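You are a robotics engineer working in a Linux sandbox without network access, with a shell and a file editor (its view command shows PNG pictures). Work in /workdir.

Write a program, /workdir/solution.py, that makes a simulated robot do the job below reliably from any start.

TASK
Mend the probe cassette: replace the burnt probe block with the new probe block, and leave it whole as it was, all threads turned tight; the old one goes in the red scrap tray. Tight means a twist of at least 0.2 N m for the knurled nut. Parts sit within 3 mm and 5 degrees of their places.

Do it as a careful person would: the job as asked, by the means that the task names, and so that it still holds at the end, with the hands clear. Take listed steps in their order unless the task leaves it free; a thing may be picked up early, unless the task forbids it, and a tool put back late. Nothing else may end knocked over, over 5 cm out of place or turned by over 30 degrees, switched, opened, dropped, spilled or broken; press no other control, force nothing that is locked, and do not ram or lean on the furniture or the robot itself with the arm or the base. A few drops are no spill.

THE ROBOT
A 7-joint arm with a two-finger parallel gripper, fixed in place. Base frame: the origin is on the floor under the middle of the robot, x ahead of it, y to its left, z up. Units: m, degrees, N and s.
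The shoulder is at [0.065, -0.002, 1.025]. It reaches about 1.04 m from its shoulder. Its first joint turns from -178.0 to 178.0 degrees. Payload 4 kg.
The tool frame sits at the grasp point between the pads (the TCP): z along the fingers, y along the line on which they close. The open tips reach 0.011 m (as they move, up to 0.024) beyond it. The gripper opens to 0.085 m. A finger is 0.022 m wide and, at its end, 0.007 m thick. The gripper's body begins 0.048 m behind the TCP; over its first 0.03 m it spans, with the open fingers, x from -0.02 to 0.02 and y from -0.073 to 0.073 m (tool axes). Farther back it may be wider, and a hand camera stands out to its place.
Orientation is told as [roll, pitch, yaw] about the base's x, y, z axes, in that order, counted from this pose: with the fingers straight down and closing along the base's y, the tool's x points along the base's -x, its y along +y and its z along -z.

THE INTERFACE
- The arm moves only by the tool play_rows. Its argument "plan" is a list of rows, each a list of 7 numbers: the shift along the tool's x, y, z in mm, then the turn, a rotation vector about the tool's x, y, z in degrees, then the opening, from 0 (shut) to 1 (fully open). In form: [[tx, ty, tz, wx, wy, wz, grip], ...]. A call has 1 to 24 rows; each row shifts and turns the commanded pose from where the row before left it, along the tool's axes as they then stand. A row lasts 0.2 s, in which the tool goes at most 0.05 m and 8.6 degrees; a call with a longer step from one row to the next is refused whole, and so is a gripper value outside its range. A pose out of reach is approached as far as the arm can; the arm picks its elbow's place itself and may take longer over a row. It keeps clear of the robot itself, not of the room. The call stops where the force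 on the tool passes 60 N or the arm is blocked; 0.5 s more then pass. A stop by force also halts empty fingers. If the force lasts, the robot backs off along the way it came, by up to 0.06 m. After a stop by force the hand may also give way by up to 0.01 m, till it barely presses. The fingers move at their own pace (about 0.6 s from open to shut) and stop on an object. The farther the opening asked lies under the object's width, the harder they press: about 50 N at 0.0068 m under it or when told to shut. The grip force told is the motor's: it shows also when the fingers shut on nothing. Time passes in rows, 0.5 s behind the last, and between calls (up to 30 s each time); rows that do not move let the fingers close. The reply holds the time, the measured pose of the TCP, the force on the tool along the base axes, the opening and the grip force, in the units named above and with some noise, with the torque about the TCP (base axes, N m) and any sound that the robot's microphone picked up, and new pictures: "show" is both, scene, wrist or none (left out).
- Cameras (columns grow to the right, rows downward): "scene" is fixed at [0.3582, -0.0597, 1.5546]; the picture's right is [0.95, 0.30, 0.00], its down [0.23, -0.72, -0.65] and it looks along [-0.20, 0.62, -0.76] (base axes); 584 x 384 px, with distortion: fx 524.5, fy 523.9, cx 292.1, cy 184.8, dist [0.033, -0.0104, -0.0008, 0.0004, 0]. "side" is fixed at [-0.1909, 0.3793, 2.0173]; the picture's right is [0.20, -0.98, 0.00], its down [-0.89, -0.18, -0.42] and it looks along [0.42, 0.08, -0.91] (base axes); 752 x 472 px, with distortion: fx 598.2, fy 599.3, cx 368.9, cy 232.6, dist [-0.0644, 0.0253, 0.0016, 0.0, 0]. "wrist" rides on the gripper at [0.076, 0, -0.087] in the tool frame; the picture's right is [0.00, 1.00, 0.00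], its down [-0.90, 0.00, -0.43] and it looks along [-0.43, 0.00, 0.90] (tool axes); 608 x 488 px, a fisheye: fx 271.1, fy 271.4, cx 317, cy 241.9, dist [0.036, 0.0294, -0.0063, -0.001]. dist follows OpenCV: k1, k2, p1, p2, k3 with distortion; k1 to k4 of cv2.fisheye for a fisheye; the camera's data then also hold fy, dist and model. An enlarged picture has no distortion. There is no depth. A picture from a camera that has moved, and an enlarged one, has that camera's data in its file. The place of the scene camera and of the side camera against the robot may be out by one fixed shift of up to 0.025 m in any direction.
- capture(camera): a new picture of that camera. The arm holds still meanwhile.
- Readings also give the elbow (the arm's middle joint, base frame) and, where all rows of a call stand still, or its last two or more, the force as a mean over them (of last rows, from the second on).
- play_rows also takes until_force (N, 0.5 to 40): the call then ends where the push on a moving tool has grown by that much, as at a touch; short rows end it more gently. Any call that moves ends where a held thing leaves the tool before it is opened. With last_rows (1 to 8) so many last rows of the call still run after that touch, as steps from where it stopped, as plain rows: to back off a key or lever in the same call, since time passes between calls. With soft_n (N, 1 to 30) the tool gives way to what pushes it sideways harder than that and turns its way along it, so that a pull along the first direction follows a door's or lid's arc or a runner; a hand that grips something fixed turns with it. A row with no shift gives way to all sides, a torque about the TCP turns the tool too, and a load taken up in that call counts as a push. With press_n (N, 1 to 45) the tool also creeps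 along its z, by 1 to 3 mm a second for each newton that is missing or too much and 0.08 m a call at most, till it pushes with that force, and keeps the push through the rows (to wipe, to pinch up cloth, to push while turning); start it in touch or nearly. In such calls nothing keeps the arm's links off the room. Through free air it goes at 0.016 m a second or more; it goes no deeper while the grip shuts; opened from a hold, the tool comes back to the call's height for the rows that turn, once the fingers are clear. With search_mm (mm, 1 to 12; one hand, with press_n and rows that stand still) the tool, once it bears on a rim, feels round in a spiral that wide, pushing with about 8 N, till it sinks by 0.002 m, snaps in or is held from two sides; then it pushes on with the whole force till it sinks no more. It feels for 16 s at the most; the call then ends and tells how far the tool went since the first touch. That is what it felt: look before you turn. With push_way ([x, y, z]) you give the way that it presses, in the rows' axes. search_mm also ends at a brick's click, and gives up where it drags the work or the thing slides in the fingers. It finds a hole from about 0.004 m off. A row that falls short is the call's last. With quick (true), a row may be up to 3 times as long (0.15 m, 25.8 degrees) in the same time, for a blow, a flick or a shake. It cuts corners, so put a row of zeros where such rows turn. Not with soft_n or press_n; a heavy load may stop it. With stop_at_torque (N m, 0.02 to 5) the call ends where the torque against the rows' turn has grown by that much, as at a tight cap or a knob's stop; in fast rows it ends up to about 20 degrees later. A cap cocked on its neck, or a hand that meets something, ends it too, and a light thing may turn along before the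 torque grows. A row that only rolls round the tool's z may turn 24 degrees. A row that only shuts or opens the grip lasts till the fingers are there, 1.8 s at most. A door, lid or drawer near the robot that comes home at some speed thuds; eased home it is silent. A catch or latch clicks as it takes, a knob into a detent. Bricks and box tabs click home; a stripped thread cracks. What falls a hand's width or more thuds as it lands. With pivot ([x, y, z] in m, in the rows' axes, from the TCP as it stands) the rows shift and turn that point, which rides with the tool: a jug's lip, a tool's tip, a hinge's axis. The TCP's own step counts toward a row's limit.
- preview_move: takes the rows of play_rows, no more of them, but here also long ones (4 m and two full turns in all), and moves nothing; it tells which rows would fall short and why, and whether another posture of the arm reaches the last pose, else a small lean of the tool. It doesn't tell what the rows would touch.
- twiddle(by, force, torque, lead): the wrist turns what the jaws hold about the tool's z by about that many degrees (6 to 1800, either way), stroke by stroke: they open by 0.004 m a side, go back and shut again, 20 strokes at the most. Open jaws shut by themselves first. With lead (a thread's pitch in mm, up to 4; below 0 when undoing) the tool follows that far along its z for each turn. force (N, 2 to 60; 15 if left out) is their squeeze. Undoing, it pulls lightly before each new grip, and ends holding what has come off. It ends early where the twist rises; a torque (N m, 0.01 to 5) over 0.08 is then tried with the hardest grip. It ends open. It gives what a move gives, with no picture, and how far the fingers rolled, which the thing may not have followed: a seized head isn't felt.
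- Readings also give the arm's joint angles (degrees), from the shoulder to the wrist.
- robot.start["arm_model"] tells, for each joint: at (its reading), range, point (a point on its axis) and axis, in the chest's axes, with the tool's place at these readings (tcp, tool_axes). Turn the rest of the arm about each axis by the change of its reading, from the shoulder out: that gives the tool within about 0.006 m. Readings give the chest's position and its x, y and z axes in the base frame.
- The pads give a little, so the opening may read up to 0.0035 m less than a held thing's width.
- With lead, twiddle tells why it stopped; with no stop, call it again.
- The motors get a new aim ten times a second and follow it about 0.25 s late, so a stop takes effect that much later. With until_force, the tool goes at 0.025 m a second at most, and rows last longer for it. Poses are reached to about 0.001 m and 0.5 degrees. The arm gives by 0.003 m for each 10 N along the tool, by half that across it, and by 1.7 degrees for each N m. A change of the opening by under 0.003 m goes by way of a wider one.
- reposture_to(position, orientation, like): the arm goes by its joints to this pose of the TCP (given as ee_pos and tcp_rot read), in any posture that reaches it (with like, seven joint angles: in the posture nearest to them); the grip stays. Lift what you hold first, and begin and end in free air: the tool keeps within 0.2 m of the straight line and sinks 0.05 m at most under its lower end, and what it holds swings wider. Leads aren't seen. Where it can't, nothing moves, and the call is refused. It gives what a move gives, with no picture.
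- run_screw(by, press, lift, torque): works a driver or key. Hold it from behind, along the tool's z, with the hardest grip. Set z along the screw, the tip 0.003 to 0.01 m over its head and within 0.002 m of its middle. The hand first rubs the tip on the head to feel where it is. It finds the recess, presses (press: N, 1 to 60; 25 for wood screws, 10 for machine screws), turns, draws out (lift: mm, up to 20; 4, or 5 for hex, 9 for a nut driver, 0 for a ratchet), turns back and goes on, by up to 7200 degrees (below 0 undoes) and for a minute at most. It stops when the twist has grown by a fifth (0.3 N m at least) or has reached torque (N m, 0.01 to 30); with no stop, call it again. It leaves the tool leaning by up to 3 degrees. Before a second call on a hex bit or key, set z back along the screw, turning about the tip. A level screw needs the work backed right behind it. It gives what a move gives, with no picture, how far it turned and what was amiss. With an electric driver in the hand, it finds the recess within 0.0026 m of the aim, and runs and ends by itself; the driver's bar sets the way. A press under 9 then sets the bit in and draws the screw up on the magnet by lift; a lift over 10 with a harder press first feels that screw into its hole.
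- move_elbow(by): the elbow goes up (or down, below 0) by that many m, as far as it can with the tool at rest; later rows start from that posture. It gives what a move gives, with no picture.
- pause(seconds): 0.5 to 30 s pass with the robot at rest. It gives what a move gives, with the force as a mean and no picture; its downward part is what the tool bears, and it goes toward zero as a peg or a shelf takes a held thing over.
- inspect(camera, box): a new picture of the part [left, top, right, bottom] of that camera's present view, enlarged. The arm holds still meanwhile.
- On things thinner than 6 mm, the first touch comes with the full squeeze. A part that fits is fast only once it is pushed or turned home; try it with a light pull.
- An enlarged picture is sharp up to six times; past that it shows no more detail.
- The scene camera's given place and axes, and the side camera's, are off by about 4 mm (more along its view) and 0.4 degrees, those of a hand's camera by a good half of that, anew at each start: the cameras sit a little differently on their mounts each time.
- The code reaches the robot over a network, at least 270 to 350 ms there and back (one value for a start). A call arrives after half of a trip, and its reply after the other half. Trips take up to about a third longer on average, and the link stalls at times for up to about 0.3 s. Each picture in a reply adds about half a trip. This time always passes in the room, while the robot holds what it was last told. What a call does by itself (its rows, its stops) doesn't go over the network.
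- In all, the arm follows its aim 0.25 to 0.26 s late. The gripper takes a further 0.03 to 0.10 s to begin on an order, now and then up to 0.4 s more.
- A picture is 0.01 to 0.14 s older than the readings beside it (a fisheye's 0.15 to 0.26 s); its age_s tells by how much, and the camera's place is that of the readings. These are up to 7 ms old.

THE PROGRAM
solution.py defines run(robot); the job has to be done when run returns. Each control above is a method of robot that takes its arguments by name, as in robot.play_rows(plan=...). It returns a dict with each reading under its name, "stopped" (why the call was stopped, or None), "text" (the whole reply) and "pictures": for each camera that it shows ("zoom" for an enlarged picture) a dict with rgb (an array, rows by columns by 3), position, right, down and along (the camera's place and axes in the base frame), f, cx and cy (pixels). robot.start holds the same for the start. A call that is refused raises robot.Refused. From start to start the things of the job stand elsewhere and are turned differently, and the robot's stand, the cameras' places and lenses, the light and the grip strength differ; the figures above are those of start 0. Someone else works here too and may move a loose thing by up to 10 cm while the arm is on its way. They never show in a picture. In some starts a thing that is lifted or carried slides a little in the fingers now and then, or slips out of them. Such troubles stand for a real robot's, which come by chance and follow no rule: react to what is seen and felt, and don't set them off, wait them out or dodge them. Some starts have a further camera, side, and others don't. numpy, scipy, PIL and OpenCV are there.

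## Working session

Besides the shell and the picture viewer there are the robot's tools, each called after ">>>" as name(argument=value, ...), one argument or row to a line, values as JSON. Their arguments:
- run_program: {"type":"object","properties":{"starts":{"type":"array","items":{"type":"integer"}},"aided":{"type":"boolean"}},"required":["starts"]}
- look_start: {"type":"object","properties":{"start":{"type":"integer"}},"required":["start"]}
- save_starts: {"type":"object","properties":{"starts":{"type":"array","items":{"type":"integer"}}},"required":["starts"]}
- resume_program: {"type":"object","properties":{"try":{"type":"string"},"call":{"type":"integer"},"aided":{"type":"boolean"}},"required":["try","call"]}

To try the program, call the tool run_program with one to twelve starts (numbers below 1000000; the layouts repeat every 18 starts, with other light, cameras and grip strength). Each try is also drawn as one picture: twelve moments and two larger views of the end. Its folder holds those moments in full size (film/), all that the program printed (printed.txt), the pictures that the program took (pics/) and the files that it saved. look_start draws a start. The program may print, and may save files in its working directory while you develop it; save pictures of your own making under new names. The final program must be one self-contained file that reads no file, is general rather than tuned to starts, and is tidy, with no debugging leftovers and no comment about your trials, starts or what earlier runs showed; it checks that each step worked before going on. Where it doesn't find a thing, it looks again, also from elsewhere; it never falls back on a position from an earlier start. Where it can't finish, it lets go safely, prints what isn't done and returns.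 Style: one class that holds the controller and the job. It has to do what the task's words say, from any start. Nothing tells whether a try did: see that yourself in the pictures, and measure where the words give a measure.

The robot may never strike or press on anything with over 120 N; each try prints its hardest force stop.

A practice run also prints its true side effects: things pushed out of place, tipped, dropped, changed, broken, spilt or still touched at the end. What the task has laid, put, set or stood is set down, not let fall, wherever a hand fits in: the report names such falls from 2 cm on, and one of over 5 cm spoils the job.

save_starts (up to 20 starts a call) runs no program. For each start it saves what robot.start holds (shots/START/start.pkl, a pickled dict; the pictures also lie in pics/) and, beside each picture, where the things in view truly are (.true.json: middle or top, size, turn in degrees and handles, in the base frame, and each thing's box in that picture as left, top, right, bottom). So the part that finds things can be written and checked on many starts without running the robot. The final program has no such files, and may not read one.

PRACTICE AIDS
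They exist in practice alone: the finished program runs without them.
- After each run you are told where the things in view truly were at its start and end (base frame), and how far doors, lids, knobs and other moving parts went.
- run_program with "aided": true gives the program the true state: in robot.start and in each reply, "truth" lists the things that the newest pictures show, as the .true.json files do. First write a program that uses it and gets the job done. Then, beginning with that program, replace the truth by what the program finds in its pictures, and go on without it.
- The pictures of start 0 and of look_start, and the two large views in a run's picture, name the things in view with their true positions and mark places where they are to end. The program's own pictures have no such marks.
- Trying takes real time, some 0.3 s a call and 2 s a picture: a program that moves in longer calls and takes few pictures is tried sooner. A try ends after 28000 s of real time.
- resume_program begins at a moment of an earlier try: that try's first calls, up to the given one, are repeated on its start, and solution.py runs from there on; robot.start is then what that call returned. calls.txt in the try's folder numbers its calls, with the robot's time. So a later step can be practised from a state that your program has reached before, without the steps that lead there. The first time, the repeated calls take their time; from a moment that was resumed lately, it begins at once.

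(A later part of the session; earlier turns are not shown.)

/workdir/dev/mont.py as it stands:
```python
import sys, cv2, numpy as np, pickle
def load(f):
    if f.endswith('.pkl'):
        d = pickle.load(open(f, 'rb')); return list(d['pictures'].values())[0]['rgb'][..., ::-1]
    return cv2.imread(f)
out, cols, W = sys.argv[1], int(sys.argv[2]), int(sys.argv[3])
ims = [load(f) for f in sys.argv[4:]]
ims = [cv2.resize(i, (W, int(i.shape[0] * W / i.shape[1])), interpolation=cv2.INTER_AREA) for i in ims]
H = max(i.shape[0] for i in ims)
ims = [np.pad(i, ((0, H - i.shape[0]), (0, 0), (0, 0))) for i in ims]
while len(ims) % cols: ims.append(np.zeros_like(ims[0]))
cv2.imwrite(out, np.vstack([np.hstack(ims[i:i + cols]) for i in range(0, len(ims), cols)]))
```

```bash
cd /workdir/runs/012_start8 && cut -c1-215 printed.txt | grep -v "stroke\|align left\|play 11\|whole ov" | sed 's/TRUE.*|.*//' | sed -n 1,175p
```

```text
   39.6 #22 CAL cassette [487.9 260.1 739.8] yaw 89.9 tilt 0.0 mount [ 2.59  1.29 -0.32] [-0.31 -0.09  0.11]
   39.6 #22 SEEK scrap tray
   45.9 #26   see ov8 scrap tray ok s 0.90 c 0.96 n 30 0.4s [577.6 50.5 741.0] yaw -0.1 tilt 0.1 centre [577.6   50.48 753.21] TRUE [578.  50. 752.] -90.0 0
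   45.9 #26      kept [577.9 49.5 739.8] yaw -0.1 tilt 0.0 centre [577.86  49.51 752.02]
   45.9 #26 SEEK new probe block
   45.9 #28   see ov9 new probe block ok s 0.89 c 0.91 n 144 0.7s [443.4 413.2 740.0] yaw 128.1 tilt 1.4 centre [443.75 412.75 761.5 ] TRUE [443. 413. 761.] -52.0 0
   45.9 #28      kept [443.8 412.7 739.8] yaw 128.1 tilt 0.0 centre [443.8  412.68 761.27]
done: find the cassette, the new block and the tray
   45.9 #28 GRIP knurled nut -> aside: w 25 open 39 cost 0.00 lean 0 twist 6 strain 0.0 0.1s
   52.6 #32   see ov10 knurled nut ok s 0.88 c 0.98 n 11 0.1s [488.2 186.3 788.8] yaw 74.5 tilt 4.3 centre [487.68 185.88 797.73] 
   52.6 #32      kept [487.6 185.7 789.0] yaw 104.7 tilt 0.0 centre [487.63 185.69 798.04]
   64.7 #38    play 6 {'until_force': 4} tcp [487.5 187.1 816.8] F [0.2, 0.4, -0.1] Tz 0.01 w 0.0363 0.0  
  168.1 #72    play 8 {'until_force': 6} tcp [487.  185.3 837.6] F [0.1, 0.7, -0.9] Tz -0.01 w 0.0252 44.0  
  168.1 #72   pick True width 0.0252 44.0
  169.5 #74   see ov11 knurled nut ok s 0.94 c 0.99 n 44 0.3s [486.9 185.1 810.1] yaw -16.0 tilt 0.9 centre [486.91 185.27 819.08] 
  169.5 #74   load True tcp-in-part [ 0.02 -0.05 27.52] z [ -0.48   0.7  -57.29] y [28.46 49.73  0.37]
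  169.5 #74 GOAL knurled nut aside [591.9 188.1 739.8] yaw -120.0 tilt 0.0 rel [ -71.89 -104.07] lean 1 twist 10 strain 0.1 0.0s
  178.2 #76    play 14 {'until_force': 4} tcp [591.5 187.2 777. ] F [-0.4, -0.7, -0.1] Tz 0.01 w 0.0252 44.5  
  179.7 #78   see ov12 knurled nut ok s 0.90 c 0.96 n 44 0.3s [592.1 187.3 750.2] yaw -119.7 tilt 0.9 centre [591.98 187.15 759.17] 
  179.7 #78   load True tcp-in-part [-0.05 -0.01 27.33] z [  0.18   0.18 -57.3 ] y [28.71 49.59  0.25]
  184.0 #80    play 8 {'until_force': 4} tcp [592.5 188.6 767.6] F [-0.4, -0.2, 0.4] Tz -0.02 w 0.0252 44.2 STOP stopped in row 7: the force on the tool changed by as much as was asked; the commanded pose now lies o
  184.0 #80   set_down True aside off [-0.73  0.33  0.5 ]
  188.9 #85   see ov13 knurled nut ok s 0.96 c 0.92 n 11 0.2s [592.6 188.5 740.5] yaw -119.9 tilt 0.4 centre [592.68 188.49 749.54] 
  188.9 #85      kept [592.4 188.3 739.8] yaw -119.9 tilt 0.0 centre [592.43 188.34 748.77]
done: take the first nut off
  188.9 #85 GRIP knurled nut -> aside: w 25 open 39 cost 0.00 lean 0 twist -8 strain 0.0 0.1s
  193.7 #89   see ov14 knurled nut ok s 0.89 c 0.87 n 11 0.2s [487.6 333.9 789.1] yaw 104.6 tilt 2.0 centre [487.5  333.59 798.11] 
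  193.7 #89      kept [487.6 333.5 789.4] yaw 104.8 tilt 0.0 centre [487.55 333.48 798.36]
  203.8 #93    play 6 {'until_force': 4} tcp [487.9 333.8 817.1] F [0.3, 0.5, -0.3] Tz 0.0 w 0.0365 0.1  
  320.8 #134    play 8 {'until_force': 6} tcp [488.1 333.9 838.3] F [-0.1, -0.3, -0.3] Tz -0.01 w 0.0252 44.5  
  320.8 #134   pick True width 0.0252 44.5
  322.2 #136   see ov15 knurled nut ok s 0.93 c 0.99 n 44 0.4s [488.5 333.8 810.1] yaw -15.8 tilt 0.9 centre [488.32 333.79 819.08] 
  322.2 #136   load True tcp-in-part [-0.03  0.07 27.83] z [ -0.73  -0.15 -57.3 ] y [-0.36 57.3  -0.15]
  322.2 #136 GOAL knurled nut aside [367.9 332.1 739.8] yaw -120.0 tilt 0.0 rel [ 71.88 120.07] lean 1 twist 13 strain 0.1 0.0s
  330.8 #138    play 13 {'until_force': 4} tcp [368.3 332.7 776.7] F [-0.1, -0.3, -0.1] Tz 0.0 w 0.0252 45.0  
  332.3 #140   see ov16 knurled nut ok s 0.86 c 0.97 n 44 0.3s [368.4 332.8 749.5] yaw -119.6 tilt 0.4 centre [368.36 332.74 758.5 ] 
  332.3 #140   load True tcp-in-part [-0.1  0.1 27.6] z [ -0.16  -0.24 -57.3 ] y [-0.3  57.3  -0.24]
  335.5 #141    play 8 {'until_force': 4} tcp [367.9 332.7 767.9] F [-0.4, 0.5, 0.0] Tz -0.03 w 0.0252 44.8 STOP stopped in row 8: the force on the tool changed by as much as was asked; the commanded pose now lies o
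  335.5 #141   set_down True aside off [-0.56 -0.38  0.54]
  341.1 #146   see ov17 knurled nut ok s 0.93 c 0.91 n 11 0.2s [367.7 333.3 740.1] yaw -119.7 tilt 1.3 centre [367.69 333.06 749.14] 
  341.1 #146      kept [367.6 332.9 739.8] yaw -120.2 tilt 0.0 centre [367.64 332.87 748.77]
done: take the second nut off
  341.1 #146 GRIP guide plate -> aside: w 52 open 66 cost 0.00 lean 0 twist 58 strain 0.2 0.1s
  345.7 #150   see ov18 guide plate ok s 0.96 c 0.82 n 11 0.3s [487.8 259.9 785.7] yaw 89.9 tilt 0.5 centre [487.81 259.89 792.68] TRUE [488. 260. 793.] -90.0 0
  345.7 #150      kept [487.8 259.9 785.8] yaw 89.9 tilt 0.0 centre [487.83 259.87 792.85]
  354.6 #156    play 7 {'until_force': 4} tcp [486.8 259.  807.6] F [-1.3, 0.0, 0.0] Tz 0.02 w 0.0664 0.0  
  362.9 #162    play 9 {'until_force': 12} tcp [487.4 260.  834.2] F [-1.3, -0.8, -0.7] Tz -0.03 w 0.052 48.0  
  362.9 #162   pick True width 0.052 48.0
  364.3 #164   see ov19 guide plate ok s 0.97 c 0.85 n 44 0.4s [487.3 259.8 812.2] yaw 89.8 tilt 0.4 centre [487.29 259.82 819.18] TRUE [488. 260. 820.] -90.0 1
  364.3 #164   load True tcp-in-part [ 0.11 -0.13 21.72] z [  0.37  -0.29 -57.3 ] y [  0.01 -57.3    0.29]
  364.3 #164 GOAL guide plate aside [383.9 204.1 739.8] yaw 89.9 tilt 0.0 rel [-56.11 103.94] lean 0 twist 57 strain 0.3 0.1s
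  371.1 #166    play 14 {'until_force': 4} tcp [384.4 204.5 770.3] F [-0.7, 1.0, -0.7] Tz -0.01 w 0.052 46.9  
  372.6 #168   see ov20 guide plate ok s 0.97 c 0.81 n 44 0.5s [384.4 204.3 748.9] yaw 90.3 tilt 0.1 centre [384.39 204.33 755.95] TRUE [385. 204. 756.] -90.0 0
  372.6 #168   load True tcp-in-part [ 0.18 -0.08 21.75] z [  0.34  -0.52 -57.3 ] y [  0.04 -57.3    0.52]
  376.1 #169    play 8 {'until_force': 4} tcp [384.4 204.5 761.4] F [-0.3, 0.3, 1.1] Tz -0.03 w 0.052 47.5 STOP stopped in row 8: the force on the tool changed by as much as was asked; the commanded pose now lies on
  376.1 #169   set_down True aside off [ 0.21 -0.35 -0.12]
  381.1 #174   see ov21 guide plate ok s 0.93 c 0.81 n 11 0.3s [384.5 204.3 739.3] yaw 90.2 tilt 1.0 centre [384.65 204.37 746.33] TRUE [385. 205. 747.] -90.0 0
  381.1 #174      kept [384.6 204.4 739.8] yaw 90.2 tilt 0.0 centre [384.61 204.43 746.77]
done: take the guide plate off
  381.1 #174 GRIP retainer plate -> aside: w 44 open 58 cost 0.00 lean 0 twist 58 strain 0.2 0.1s
  385.5 #178   see ov22 retainer plate ok s 0.99 c 0.94 n 11 0.3s [487.8 259.9 777.6] yaw 90.0 tilt 0.8 centre [487.75 259.94 781.62] TRUE [488. 260. 782.] -90.0 0
  385.5 #178      kept [487.7 259.9 777.6] yaw 90.0 tilt 0.0 centre [487.74 259.93 781.63]
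  394.1 #184    play 5 {'until_force': 4} tcp [487.3 259.4 799.8] F [-0.7, 0.2, -0.4] Tz -0.03 w 0.0583 0.0  
  402.8 #190    play 12 {'until_force': 12} tcp [487.3 259.2 835.4] F [-0.6, -0.5, -0.8] Tz -0.05 w 0.0439 47.7  
  402.8 #190   pick True width 0.0439 47.7
  404.3 #192   see ov23 retainer plate ok s 0.96 c 0.97 n 44 0.4s [487.0 259.6 812.1] yaw 90.0 tilt 0.4 centre [487.04 259.59 816.13] TRUE [487. 260. 816.] -90.0 1
  404.3 #192   load True tcp-in-part [-0.51 -0.07 22.87] z [  0.17  -0.15 -57.3 ] y [  0.16 -57.3    0.15]
  404.3 #192 GOAL retainer plate aside [351.9 476.1 739.8] yaw 89.9 tilt 0.0 rel [215.86 136.22] lean 0 twist 31 strain 0.1 0.0s
  411.9 #194    play 14 {'until_force': 4} tcp [352.2 476.5 771.3] F [0.3, -0.6, -1.6] Tz -0.02 w 0.0439 47.8  
  413.4 #196   see ov24 retainer plate ok s 0.96 c 0.99 n 44 0.4s [352.2 477.2 748.5] yaw 90.0 tilt 0.6 centre [352.21 477.18 752.49] TRUE [352. 477. 753.] -90.0 0
  413.4 #196   load True tcp-in-part [-0.57  0.18 22.72] z [ -0.02  -0.73 -57.3 ] y [  0.15 -57.3    0.73]
  418.0 #198    play 8 {'until_force': 4} tcp [352.6 476.8 762.6] F [0.0, -0.7, 0.0] Tz 0.02 w 0.0439 47.9 STOP stopped in row 8: the force on the tool changed by as much as was asked; the commanded pose now lies on
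  418.0 #198   set_down True aside off [ 1.29 -0.76  0.12]
  423.0 #203   see ov25 retainer plate ok s 0.98 c 0.94 n 11 0.3s [352.7 477.0 739.9] yaw 89.9 tilt 0.6 centre [352.77 476.97 743.89] TRUE [353. 477. 744.] -90.0 0
  423.0 #203      kept [352.8 477.0 739.8] yaw 89.9 tilt 0.0 centre [352.78 476.95 743.77]
done: take the retainer plate off
  428.5 #206 EXAM cassette [488.2 260.3 739.8] yaw 89.9 tilt 0.0 0.0
done: tell the burnt block
  428.5 #206 GRIP burnt probe block -> in the scrap tray: w 32 open 46 cost 0.00 lean 0 twist 58 strain 0.2 0.1s
  432.3 #210   see ov26 burnt probe block ok s 0.80 c 0.70 n 11 0.2s [487.6 260.7 755.5] yaw 89.7 tilt 0.7 centre [487.86 260.7  777.03] TRUE [488. 260. 775.] -90.0 0
  432.3 #210      kept [487.9 260.7 755.6] yaw 90.1 tilt 0.0 centre [487.86 260.74 777.1 ]
  442.3 #216    play 13 {'until_force': 4} tcp [487.7 261.  789.5] F [0.2, -0.1, -0.6] Tz 0.01 w 0.0465 0.1  
  446.6 #219    play 6 {'until_force': 12} tcp [487.4 262.6 803.5] F [0.2, -0.7, -0.8] Tz -0.02 w 0.0321 43.3  
  446.6 #219   pick True width 0.0321 43.3
  448.0 #221   see ov27 burnt probe block ok s 0.89 c 0.67 n 44 0.4s [487.0 260.2 767.6] yaw 90.1 tilt 0.7 centre [487.08 260.38 789.06] TRUE [487. 262. 790.] -90.0 0
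  448.0 #221   load True tcp-in-part [ 1.97 -0.24 35.76] z [  0.7   -0.51 -57.29] y [  0.22 -57.3    0.51]
  448.0 #221 GOAL burnt probe block in the scrap tray [577.9 49.5 743.8] yaw -0.1 tilt 0.0 rel [-210.65  -89.91] lean 1 twist -5 strain 0.1 0.0s
  454.4 #224   see ov28 scrap tray ok s 0.95 c 0.97 n 11 0.1s [577.8 50.0 741.2] yaw -0.1 tilt 0.7 centre [577.86  50.11 753.48] TRUE [578.  50. 752.] -90.0 0
  454.4 #224      kept [577.8 50.0 741.2] yaw -0.1 tilt 0.7 centre [577.86  50.11 753.48]
  457.5 #225    play 8 {'until_force': 4} tcp [581.2  46.7 811. ] F [-1.0, 1.4, 0.5] Tz -0.01 w 0.0321 43.7  
  458.9 #227   see ov29 burnt probe block ok s 0.80 c 0.67 n 44 0.3s [579.1 46.8 775.7] yaw -0.2 tilt 0.2 centre [579.21  46.81 797.19] TRUE [580.  46. 798.] -180.0 1
  458.9 #227   load True tcp-in-part [ 1.85 -0.19 35.62] z [  0.68  -0.54 -57.29] y [  0.29 -57.3    0.55]
  465.5 #229    play 18 {'until_force': 4} tcp [580.3  49.7 778.7] F [-0.6, 0.8, 0.4] Tz -0.01 w 0.0321 43.7 STOP stopped in row 18: the force on the tool changed by as much as was asked; the commanded pose now lies
  465.5 #229   set_down True in the scrap tray off [ 0.47  0.41 -0.68]
  470.9 #234   see ov30 burnt probe block ok s 0.88 c 0.64 n 11 0.1s [579.7 49.7 744.5] yaw 0.1 tilt 0.8 centre [579.38  49.73 765.95] TRUE [579.  50. 765.] -180.0 0
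  470.9 #234      kept [579.4 49.7 744.6] yaw 0.2 tilt 0.0 centre [579.43  49.71 766.13]
done: put the burnt block in the tray
  470.9 #234 GRIP new probe block -> in its place: w 32 open 46 cost 0.00 lean 0 twist 81 strain 1.6 0.0s
  477.6 #238   see ov31 new probe block ok s 0.87 c 0.90 n 11 0.1s [443.4 412.7 740.8] yaw 128.1 tilt 1.4 centre [443.1  413.13 762.27] TRUE [443. 413. 761.] -52.0 0
  477.6 #238      kept [443.3 412.9 739.8] yaw 128.2 tilt 0.0 centre [443.28 412.91 761.27]
  483.5 #240    play 13 {'until_force': 4} tcp [444.2 412.6 772.7] F [0.5, 0.2, 0.0] Tz -0.03 w 0.0464 0.0  
  489.8 #245    play 6 {'until_force': 12} tcp [442.7 413.1 787.7] F [-0.1, -0.2, -0.6] Tz -0.03 w 0.0321 43.4  
  489.8 #245   pick True width 0.0321 43.4
  491.3 #247   see ov32 new probe block ok s 0.86 c 0.85 n 44 0.3s [443.7 411.4 753.0] yaw 128.1 tilt 0.6 centre [443.58 411.62 774.51] TRUE [443. 413. 776.] -52.0 0
  491.3 #247   load True tcp-in-part [ 1.65 -0.25 34.51] z [  0.57  -0.35 -57.3 ] y [  0.37 -57.3    0.36]
  491.3 #247 GOAL new probe block in its place [488.2 260.3 753.8] yaw 89.9 tilt 0.0 rel [ 0. -0.] lean 1 twist 58 strain 0.3 0.0s
  497.5 #249    play 10 {'until_force': 4} tcp [487.8 262.4 799.4] F [0.2, 0.4, -0.3] Tz 0.06 w 0.0321 43.4  
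  499.0 #251   see ov33 new probe block ok s 0.88 c 0.78 n 44 0.3s [487.5 260.9 765.2] yaw 89.6 tilt 0.1 centre [487.56 260.88 786.72] TRUE [488. 262. 788.] -90.0 1
  499.0 #251   load True tcp-in-part [ 1.41 -0.22 34.19] z [  0.67  -0.55 -57.29] y [  0.51 -57.3    0.55]
  506.4 #256    play 14 {'until_force': 4} tcp [488.9 261.3 792.2] F [0.1, -0.4, 0.6] Tz 0.0 w 0.0321 43.9 STOP stopped in row 8: the force on the tool changed by as much as was asked; the commanded pose now lies on
  509.5 #257    play 0 {'press_n': 5, 'search_mm': 2, 'push_way': [-0.008726535498373936, -0.008726203218641756, 0.9999238475781957]} tcp [487.9 261.1 787.2] F [-1.1, -1.2, 1.2] Tz -0.03 w 0.0321 43.6 STOP stopped i
  509.5 #257   set_down True in its place off [-0.9   0.77 -0.73]
  514.9 #262   see ov34 new probe block ok s 0.88 c 0.83 n 11 0.1s [488.1 260.6 755.5] yaw 90.0 tilt 1.0 centre [488.09 260.99 777.01] TRUE [488. 260. 775.] -90.0 0
  514.9 #262      kept [488.1 261.1 755.5] yaw 90.0 tilt 0.0 centre [488.08 261.09 776.99]
done: seat the new block
  514.9 #262 GRIP retainer plate -> in its place: w 44 open 58 cost 0.00 lean 0 twist 31 strain 0.1 0.0s
  519.9 #266   see ov35 retainer plate ok s 0.99 c 0.94 n 11 0.2s [352.7 476.9 740.2] yaw 89.9 tilt 0.2 centre [352.74 476.91 744.17] TRUE [353. 477. 744.] -90.0 0
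  519.9 #266      kept [352.7 476.8 739.8] yaw 89.9 tilt 0.0 centre [352.73 476.8  743.77]
  527.4 #271    play 5 {'until_force': 4} tcp [352.9 476.3 763.9] F [0.0, 0.4, -0.1] Tz 0.0 w 0.0586 0.0  
  536.1 #277    play 12 {'until_force': 12} tcp [352.2 477.6 796.7] F [-0.9, -0.4, -1.5] Tz 0.04 w 0.0442 47.9  
  536.1 #277   pick True width 0.0442 47.9
  537.5 #279   see ov36 retainer plate ok s 0.97 c 0.90 n 44 0.3s [352.3 478.0 773.3] yaw 89.8 tilt 0.3 centre [352.25 478.04 777.31] TRUE [352. 478. 778.] -90.0 0
  537.5 #279   load True tcp-in-part [-0.74 -0.1  23.09] z [  0.21   0.03 -57.3 ] y [ -0.24 -57.3   -0.03]
  537.5 #279 GOAL retainer plate in its place [488.2 260.3 777.8] yaw 89.9 tilt 0.0 rel [0. 0.] lean 0 twist 58 strain 0.3 0.0s
  542.8 #281    play 2 {'until_force': 4} tcp [488.9 259.2 830.9] F [0.1, 0.7, -1.1] Tz -0.01 w 0.0442 47.8  
  544.3 #283   see ov37 retainer plate ok s 0.97 c 0.97 n 44 0.3s [489.0 259.8 808.1] yaw 89.9 tilt 0.2 centre [489.03 259.86 812.14] TRUE [489. 260. 813.] -90.0 0
  544.3 #283   load True tcp-in-part [-0.73 -0.04 23.26] z [  0.21  -0.17 -57.3 ] y [ -0.23 -57.3    0.17]
  556.5 #289    play 30 {'until_force': 4} tcp [488.3 259.5 801.3] F [0.0, 1.1, 0.9] Tz 0.01 w 0.0442 48.2 STOP stopped in row 5: the force on the tool changed by as much as was asked; the commanded pose now lies on
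  556.5 #289   set_down True in its place off [-0.11 -0.05  0.27]
  561.2 #294   see ov38 retainer plate ok s 0.98 c 0.91 n 11 0.1s [488.3 260.2 777.6] yaw 89.9 tilt 0.6 centre [488.27 260.18 781.57] TRUE [488. 260. 782.] -90.0 0
  561.2 #294      kept [488.3 260.2 777.6] yaw 89.9 tilt 0.0 centre [488.27 260.17 781.62]
done: put the retainer plate back
  561.2 #294 GRIP guide plate -> in its place: w 52 open 66 cost 0.00 lean 0 twist 57 strain 0.2 0.0s
  565.5 #298   see ov39 guide plate ok s 0.93 c 0.81 n 11 0.2s [384.6 204.4 739.5] yaw 90.1 tilt 1.1 centre [384.77 204.41 746.49] TRUE [385. 205. 747.] -90.0 0
  565.5 #298      kept [384.7 204.4 739.8] yaw 90.1 tilt 0.0 centre [384.74 204.4  746.77]
  570.5 #300    play 7 {'until_force': 4} tcp [383.  205.3 761.2] F [-0.1, 0.4, 0.2] Tz -0.01 w 0.0663 0.0  
  578.5 #306    play 9 {'until_force': 12} tcp [385.2 204.  789. ] F [-0.2, -0.7, -0.3] Tz -0.03 w 0.0519 47.9  
  578.5 #306   pick True width 0.0519 47.9
  579.9 #308   see ov40 guide plate ok s 0.97 c 0.82 n 44 0.4s [384.9 204.4 766.3] yaw 90.1 tilt 0.3 centre [384.89 204.42 773.32] TRUE [385. 204. 774.] -90.0 0
  579.9 #308   load True tcp-in-part [-0.36 -0.37 22.48] z [  0.17   0.44 -57.3 ] y [ -0.04 -57.3   -0.44]
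  579.9 #308 GOAL guide plate in its place [488.2 260.3 785.8] yaw 89.9 tilt 0.0 rel [0. 0.] lean 0 twist 58 strain 0.3 0.0s
  584.4 #310    play 2 {'until_force': 4} tcp [487.5 260.2 829.5] F [-0.5, -0.5, -1.7] Tz -0.02 w 0.0519 47.7  
  585.9 #312   see ov41 guide plate ok s 0.97 c 0.84 n 44 0.4s [487.4 260.6 807.6] yaw 90.1 tilt 0.4 centre [487.38 260.64 814.57] TRUE [488. 261. 815.] -90.0 0
  585.9 #312   load True tcp-in-part [-0.39 -0.43 22.42] z [  0.17   0.59 -57.3 ] y [ -0.02 -57.3   -0.59]
  595.8 #317    play 23 {'until_force': 4} tcp [488.8 259.2 808.3] F [-0.3, -1.0, 0.6] Tz -0.04 w 0.0519 47.7 STOP stopped in row 21: the force on the tool changed by as much as was asked; the commanded pose now lie
  595.8 #317   set_down True in its place off [-0.74 -0.35  0.11]
  601.1 #322   see ov42 guide plate ok s 0.93 c 0.83 n 11 0.2s [488.6 259.4 785.7] yaw 90.1 tilt 0.3 centre [488.6  259.43 792.7 ] TRUE [489. 260. 793.] -90.0 0
  601.1 #322      kept [488.6 259.4 785.8] yaw 90.1 tilt 0.0 centre [488.62 259.42 792.84]
done: put the guide plate back
  601.1 #322 GRIP knurled nut -> in its place: w 25 open 39 cost 0.00 lean 0 twist 10 strain 0.0 0.0s
  606.1 #326   see ov43 knurled nut ok s 0.96 c 0.91 n 11 0.1s [592.7 188.3 740.4] yaw -119.9 tilt 0.4 centre [592.76 188.35 749.36] 
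  606.1 #326      kept [592.6 188.2 739.8] yaw -119.8 tilt 0.0 centre [592.57 188.25 748.77]
  614.8 #332    play 6 {'until_force': 4} tcp [593.2 189.2 767.7] F [0.7, -0.5, -0.3] Tz 0.02 w 0.0395 0.0  
  622.2 #338    play 6 {'until_force': 12} tcp [591.7 188.2 784. ] F [0.1, -0.4, -0.7] Tz 0.0 w 0.0247 47.8  
  622.2 #338   pick True width 0.0247 47.8
  623.6 #340   see ov44 knurled nut ok s 0.87 c 0.95 n 44 0.2s [591.4 188.0 754.7] yaw -119.4 tilt 1.3 centre [591.5  188.17 763.68] 
  623.6 #340   load True tcp-in-part [ 0.37  0.11 28.92] z [ -1.09   0.01 -57.29] y [28.78 49.55 -0.54]
  623.6 #340 GOAL knurled nut in its place [488.1 186.3 795.8] yaw -120.1 tilt 0.0 rel [-74.   0.] lean 1 twist 6 strain 0.1 0.0s
  627.8 #342    play 2 {'until_force': 4} tcp [488.3 185.  837.7] F [-0.3, 0.3, -0.8] Tz -0.02 w 0.0247 48.1  
  629.2 #344   see ov45 knurled nut ok s 0.93 c 0.96 n 44 0.2s [489.5 185.7 809.7] yaw -120.1 tilt 2.7 centre [489.05 185.6  818.73] 
  629.2 #344   load True tcp-in-part [ 0.31  0.56 28.28] z [  0.54  -2.27 -57.25] y [29.07 49.35 -1.68]
  637.3 #350    play 15 {'until_force': 4} tcp [487.7 187.4 832.5] F [0.1, 0.3, -0.1] Tz -0.01 w 0.0247 48.3 STOP stopped in row 6: the force on the tool changed by as much as was asked; the commanded pose now lies 
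  641.9 #351    play 0 {'press_n': 5, 'search_mm': 2, 'push_way': [0.022687333572781354, 0.024425889537770487, 0.9994441759376288]} tcp [487.5 185.5 824. ] F [0.9, 1.1, 1.0] Tz 0.02 w 0.0247 48.3 STOP stopped in row
  641.9 #351   set_down True in its place off [ 0.64 -0.01 -0.05]
  647.2 #356   see ov46 knurled nut ok s 0.94 c 0.75 n 11 0.1s [488.0 186.2 795.1] yaw -121.1 tilt 3.4 centre [487.66 185.84 804.08] 
  647.2 #356      kept [487.2 185.4 794.5] yaw -120.8 tilt 0.0 centre [487.2  185.4  803.45]
  656.0 #359    play 6 {'until_force': 4} tcp [487.3 186.6 823.2] F [1.6, 0.3, 1.2] Tz 0.0 w 0.0361 0.1  
  765.6 #399   tight 8 0.2 0.0253 51.9
  766.8 #400   tight 8 0.22 0.0253 51.5
  768.1 #401   tight 3 0.31 0.0253 51.1
  769.3 #402   tight 3 0.29 0.0253 51.9
  770.5 #403   tight 3 0.44 0.0253 51.8
  771.9 #404   tight 3 0.26 0.0253 51.6
  773.8 #405   tight 3 0.41 0.0255 52.0
nut turned to 0.41 N m
```

View /workdir/runs/012_start8/film.png

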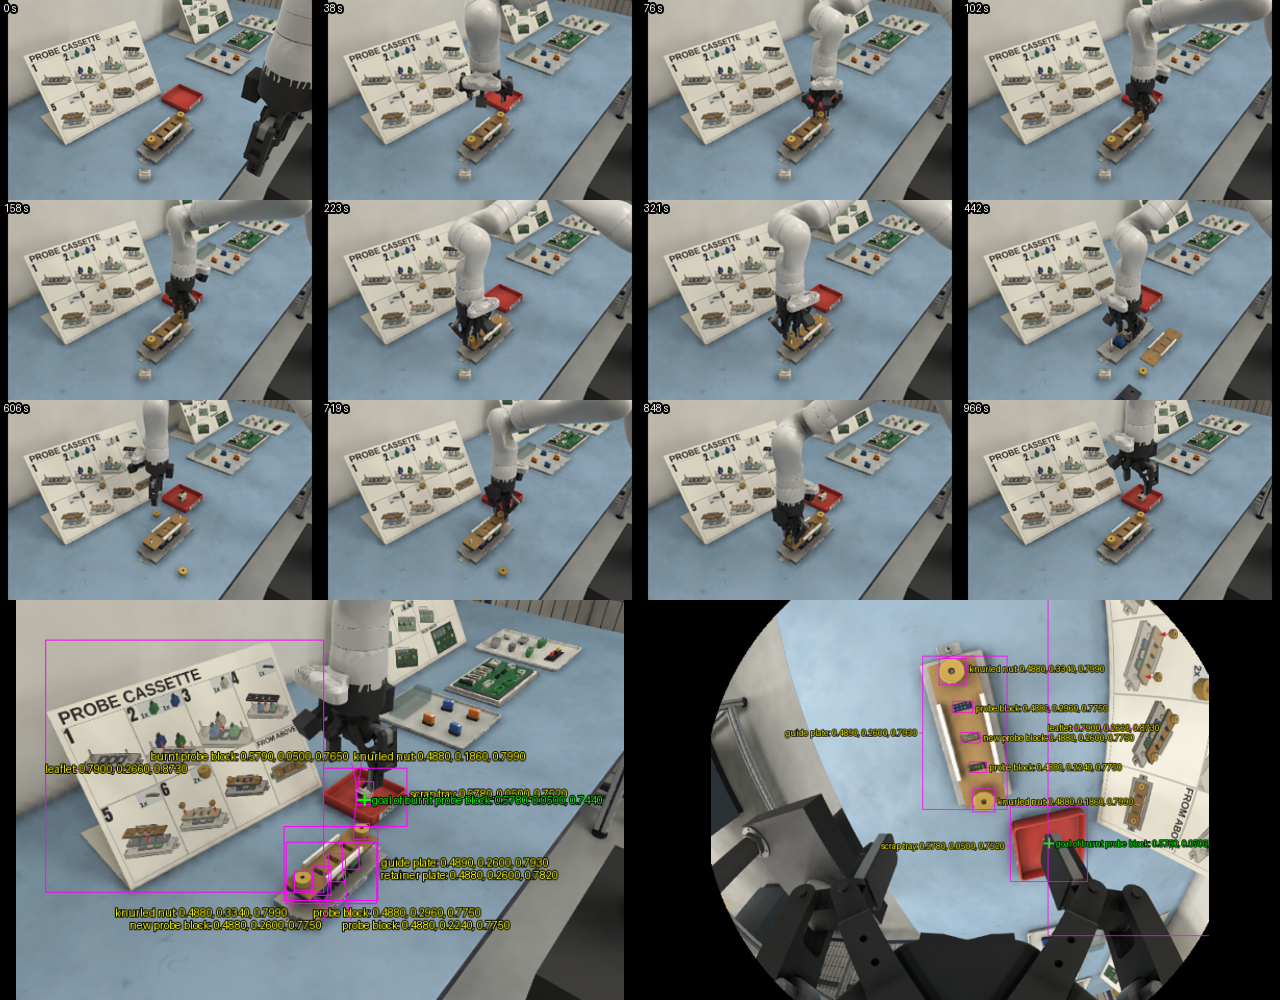

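```bash
cd /workdir/runs/012_start8 && python ../../dev/mont.py /tmp/m.png 3 600 ov_026.jpg ov_027.jpg ov_031.jpg ov_032.jpg ov_034.jpg ov_057.jpg; ls pics | sed -n 1,200p | tr '\n' ' ' | cut -c1-1500
```

```text
000_scene.json 000_scene.png 000_side.json 000_side.png 000_wrist.json 000_wrist.png 004_wrist.json 004_wrist.png 005_zoom.json 005_zoom.png 009_zoom.json 009_zoom.png 013_zoom.json 013_zoom.png 017_zoom.json 017_zoom.png 021_zoom.json 021_zoom.png 024_zoom.json 024_zoom.png 028_zoom.json 028_zoom.png 032_wrist.json 032_wrist.png 033_zoom.json 033_zoom.png 034_wrist.json 034_wrist.png 035_zoom.json 035_zoom.png 039_wrist.json 039_wrist.png 040_zoom.json 040_zoom.png 097_zoom.json 097_zoom.png 102_zoom.json 102_zoom.png 110_zoom.json 110_zoom.png 113_wrist.json 113_wrist.png 114_zoom.json 114_zoom.png 170_zoom.json 170_zoom.png 174_zoom.json 174_zoom.png 181_zoom.json 181_zoom.png 184_wrist.json 184_wrist.png 185_zoom.json 185_zoom.png 200_zoom.json 200_zoom.png 204_zoom.json 204_zoom.png 211_zoom.json 211_zoom.png 214_wrist.json 214_wrist.png 215_zoom.json 215_zoom.png 230_zoom.json 230_zoom.png 234_zoom.json 234_zoom.png 242_zoom.json 242_zoom.png 245_zoom.json 245_zoom.png 248_wrist.json 248_wrist.png 249_zoom.json 249_zoom.png 261_zoom.json 261_zoom.png 264_zoom.json 264_zoom.png 267_zoom.json 267_zoom.png 275_zoom.json 275_zoom.png 278_wrist.json 278_wrist.png 279_zoom.json 279_zoom.png 289_zoom.json 289_zoom.png 293_zoom.json 293_zoom.png 304_zoom.json 304_zoom.png 308_wrist.json 308_wrist.png 309_zoom.json 309_zoom.png 322_zoom.json 322_zoom.png 326_zoom.json 326_zoom.png 338_zoom.json 338_zoom.png 341_wrist.json 341_wrist.png 342_zoom.json 342_zoom.png 353_zoom.json 35
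```

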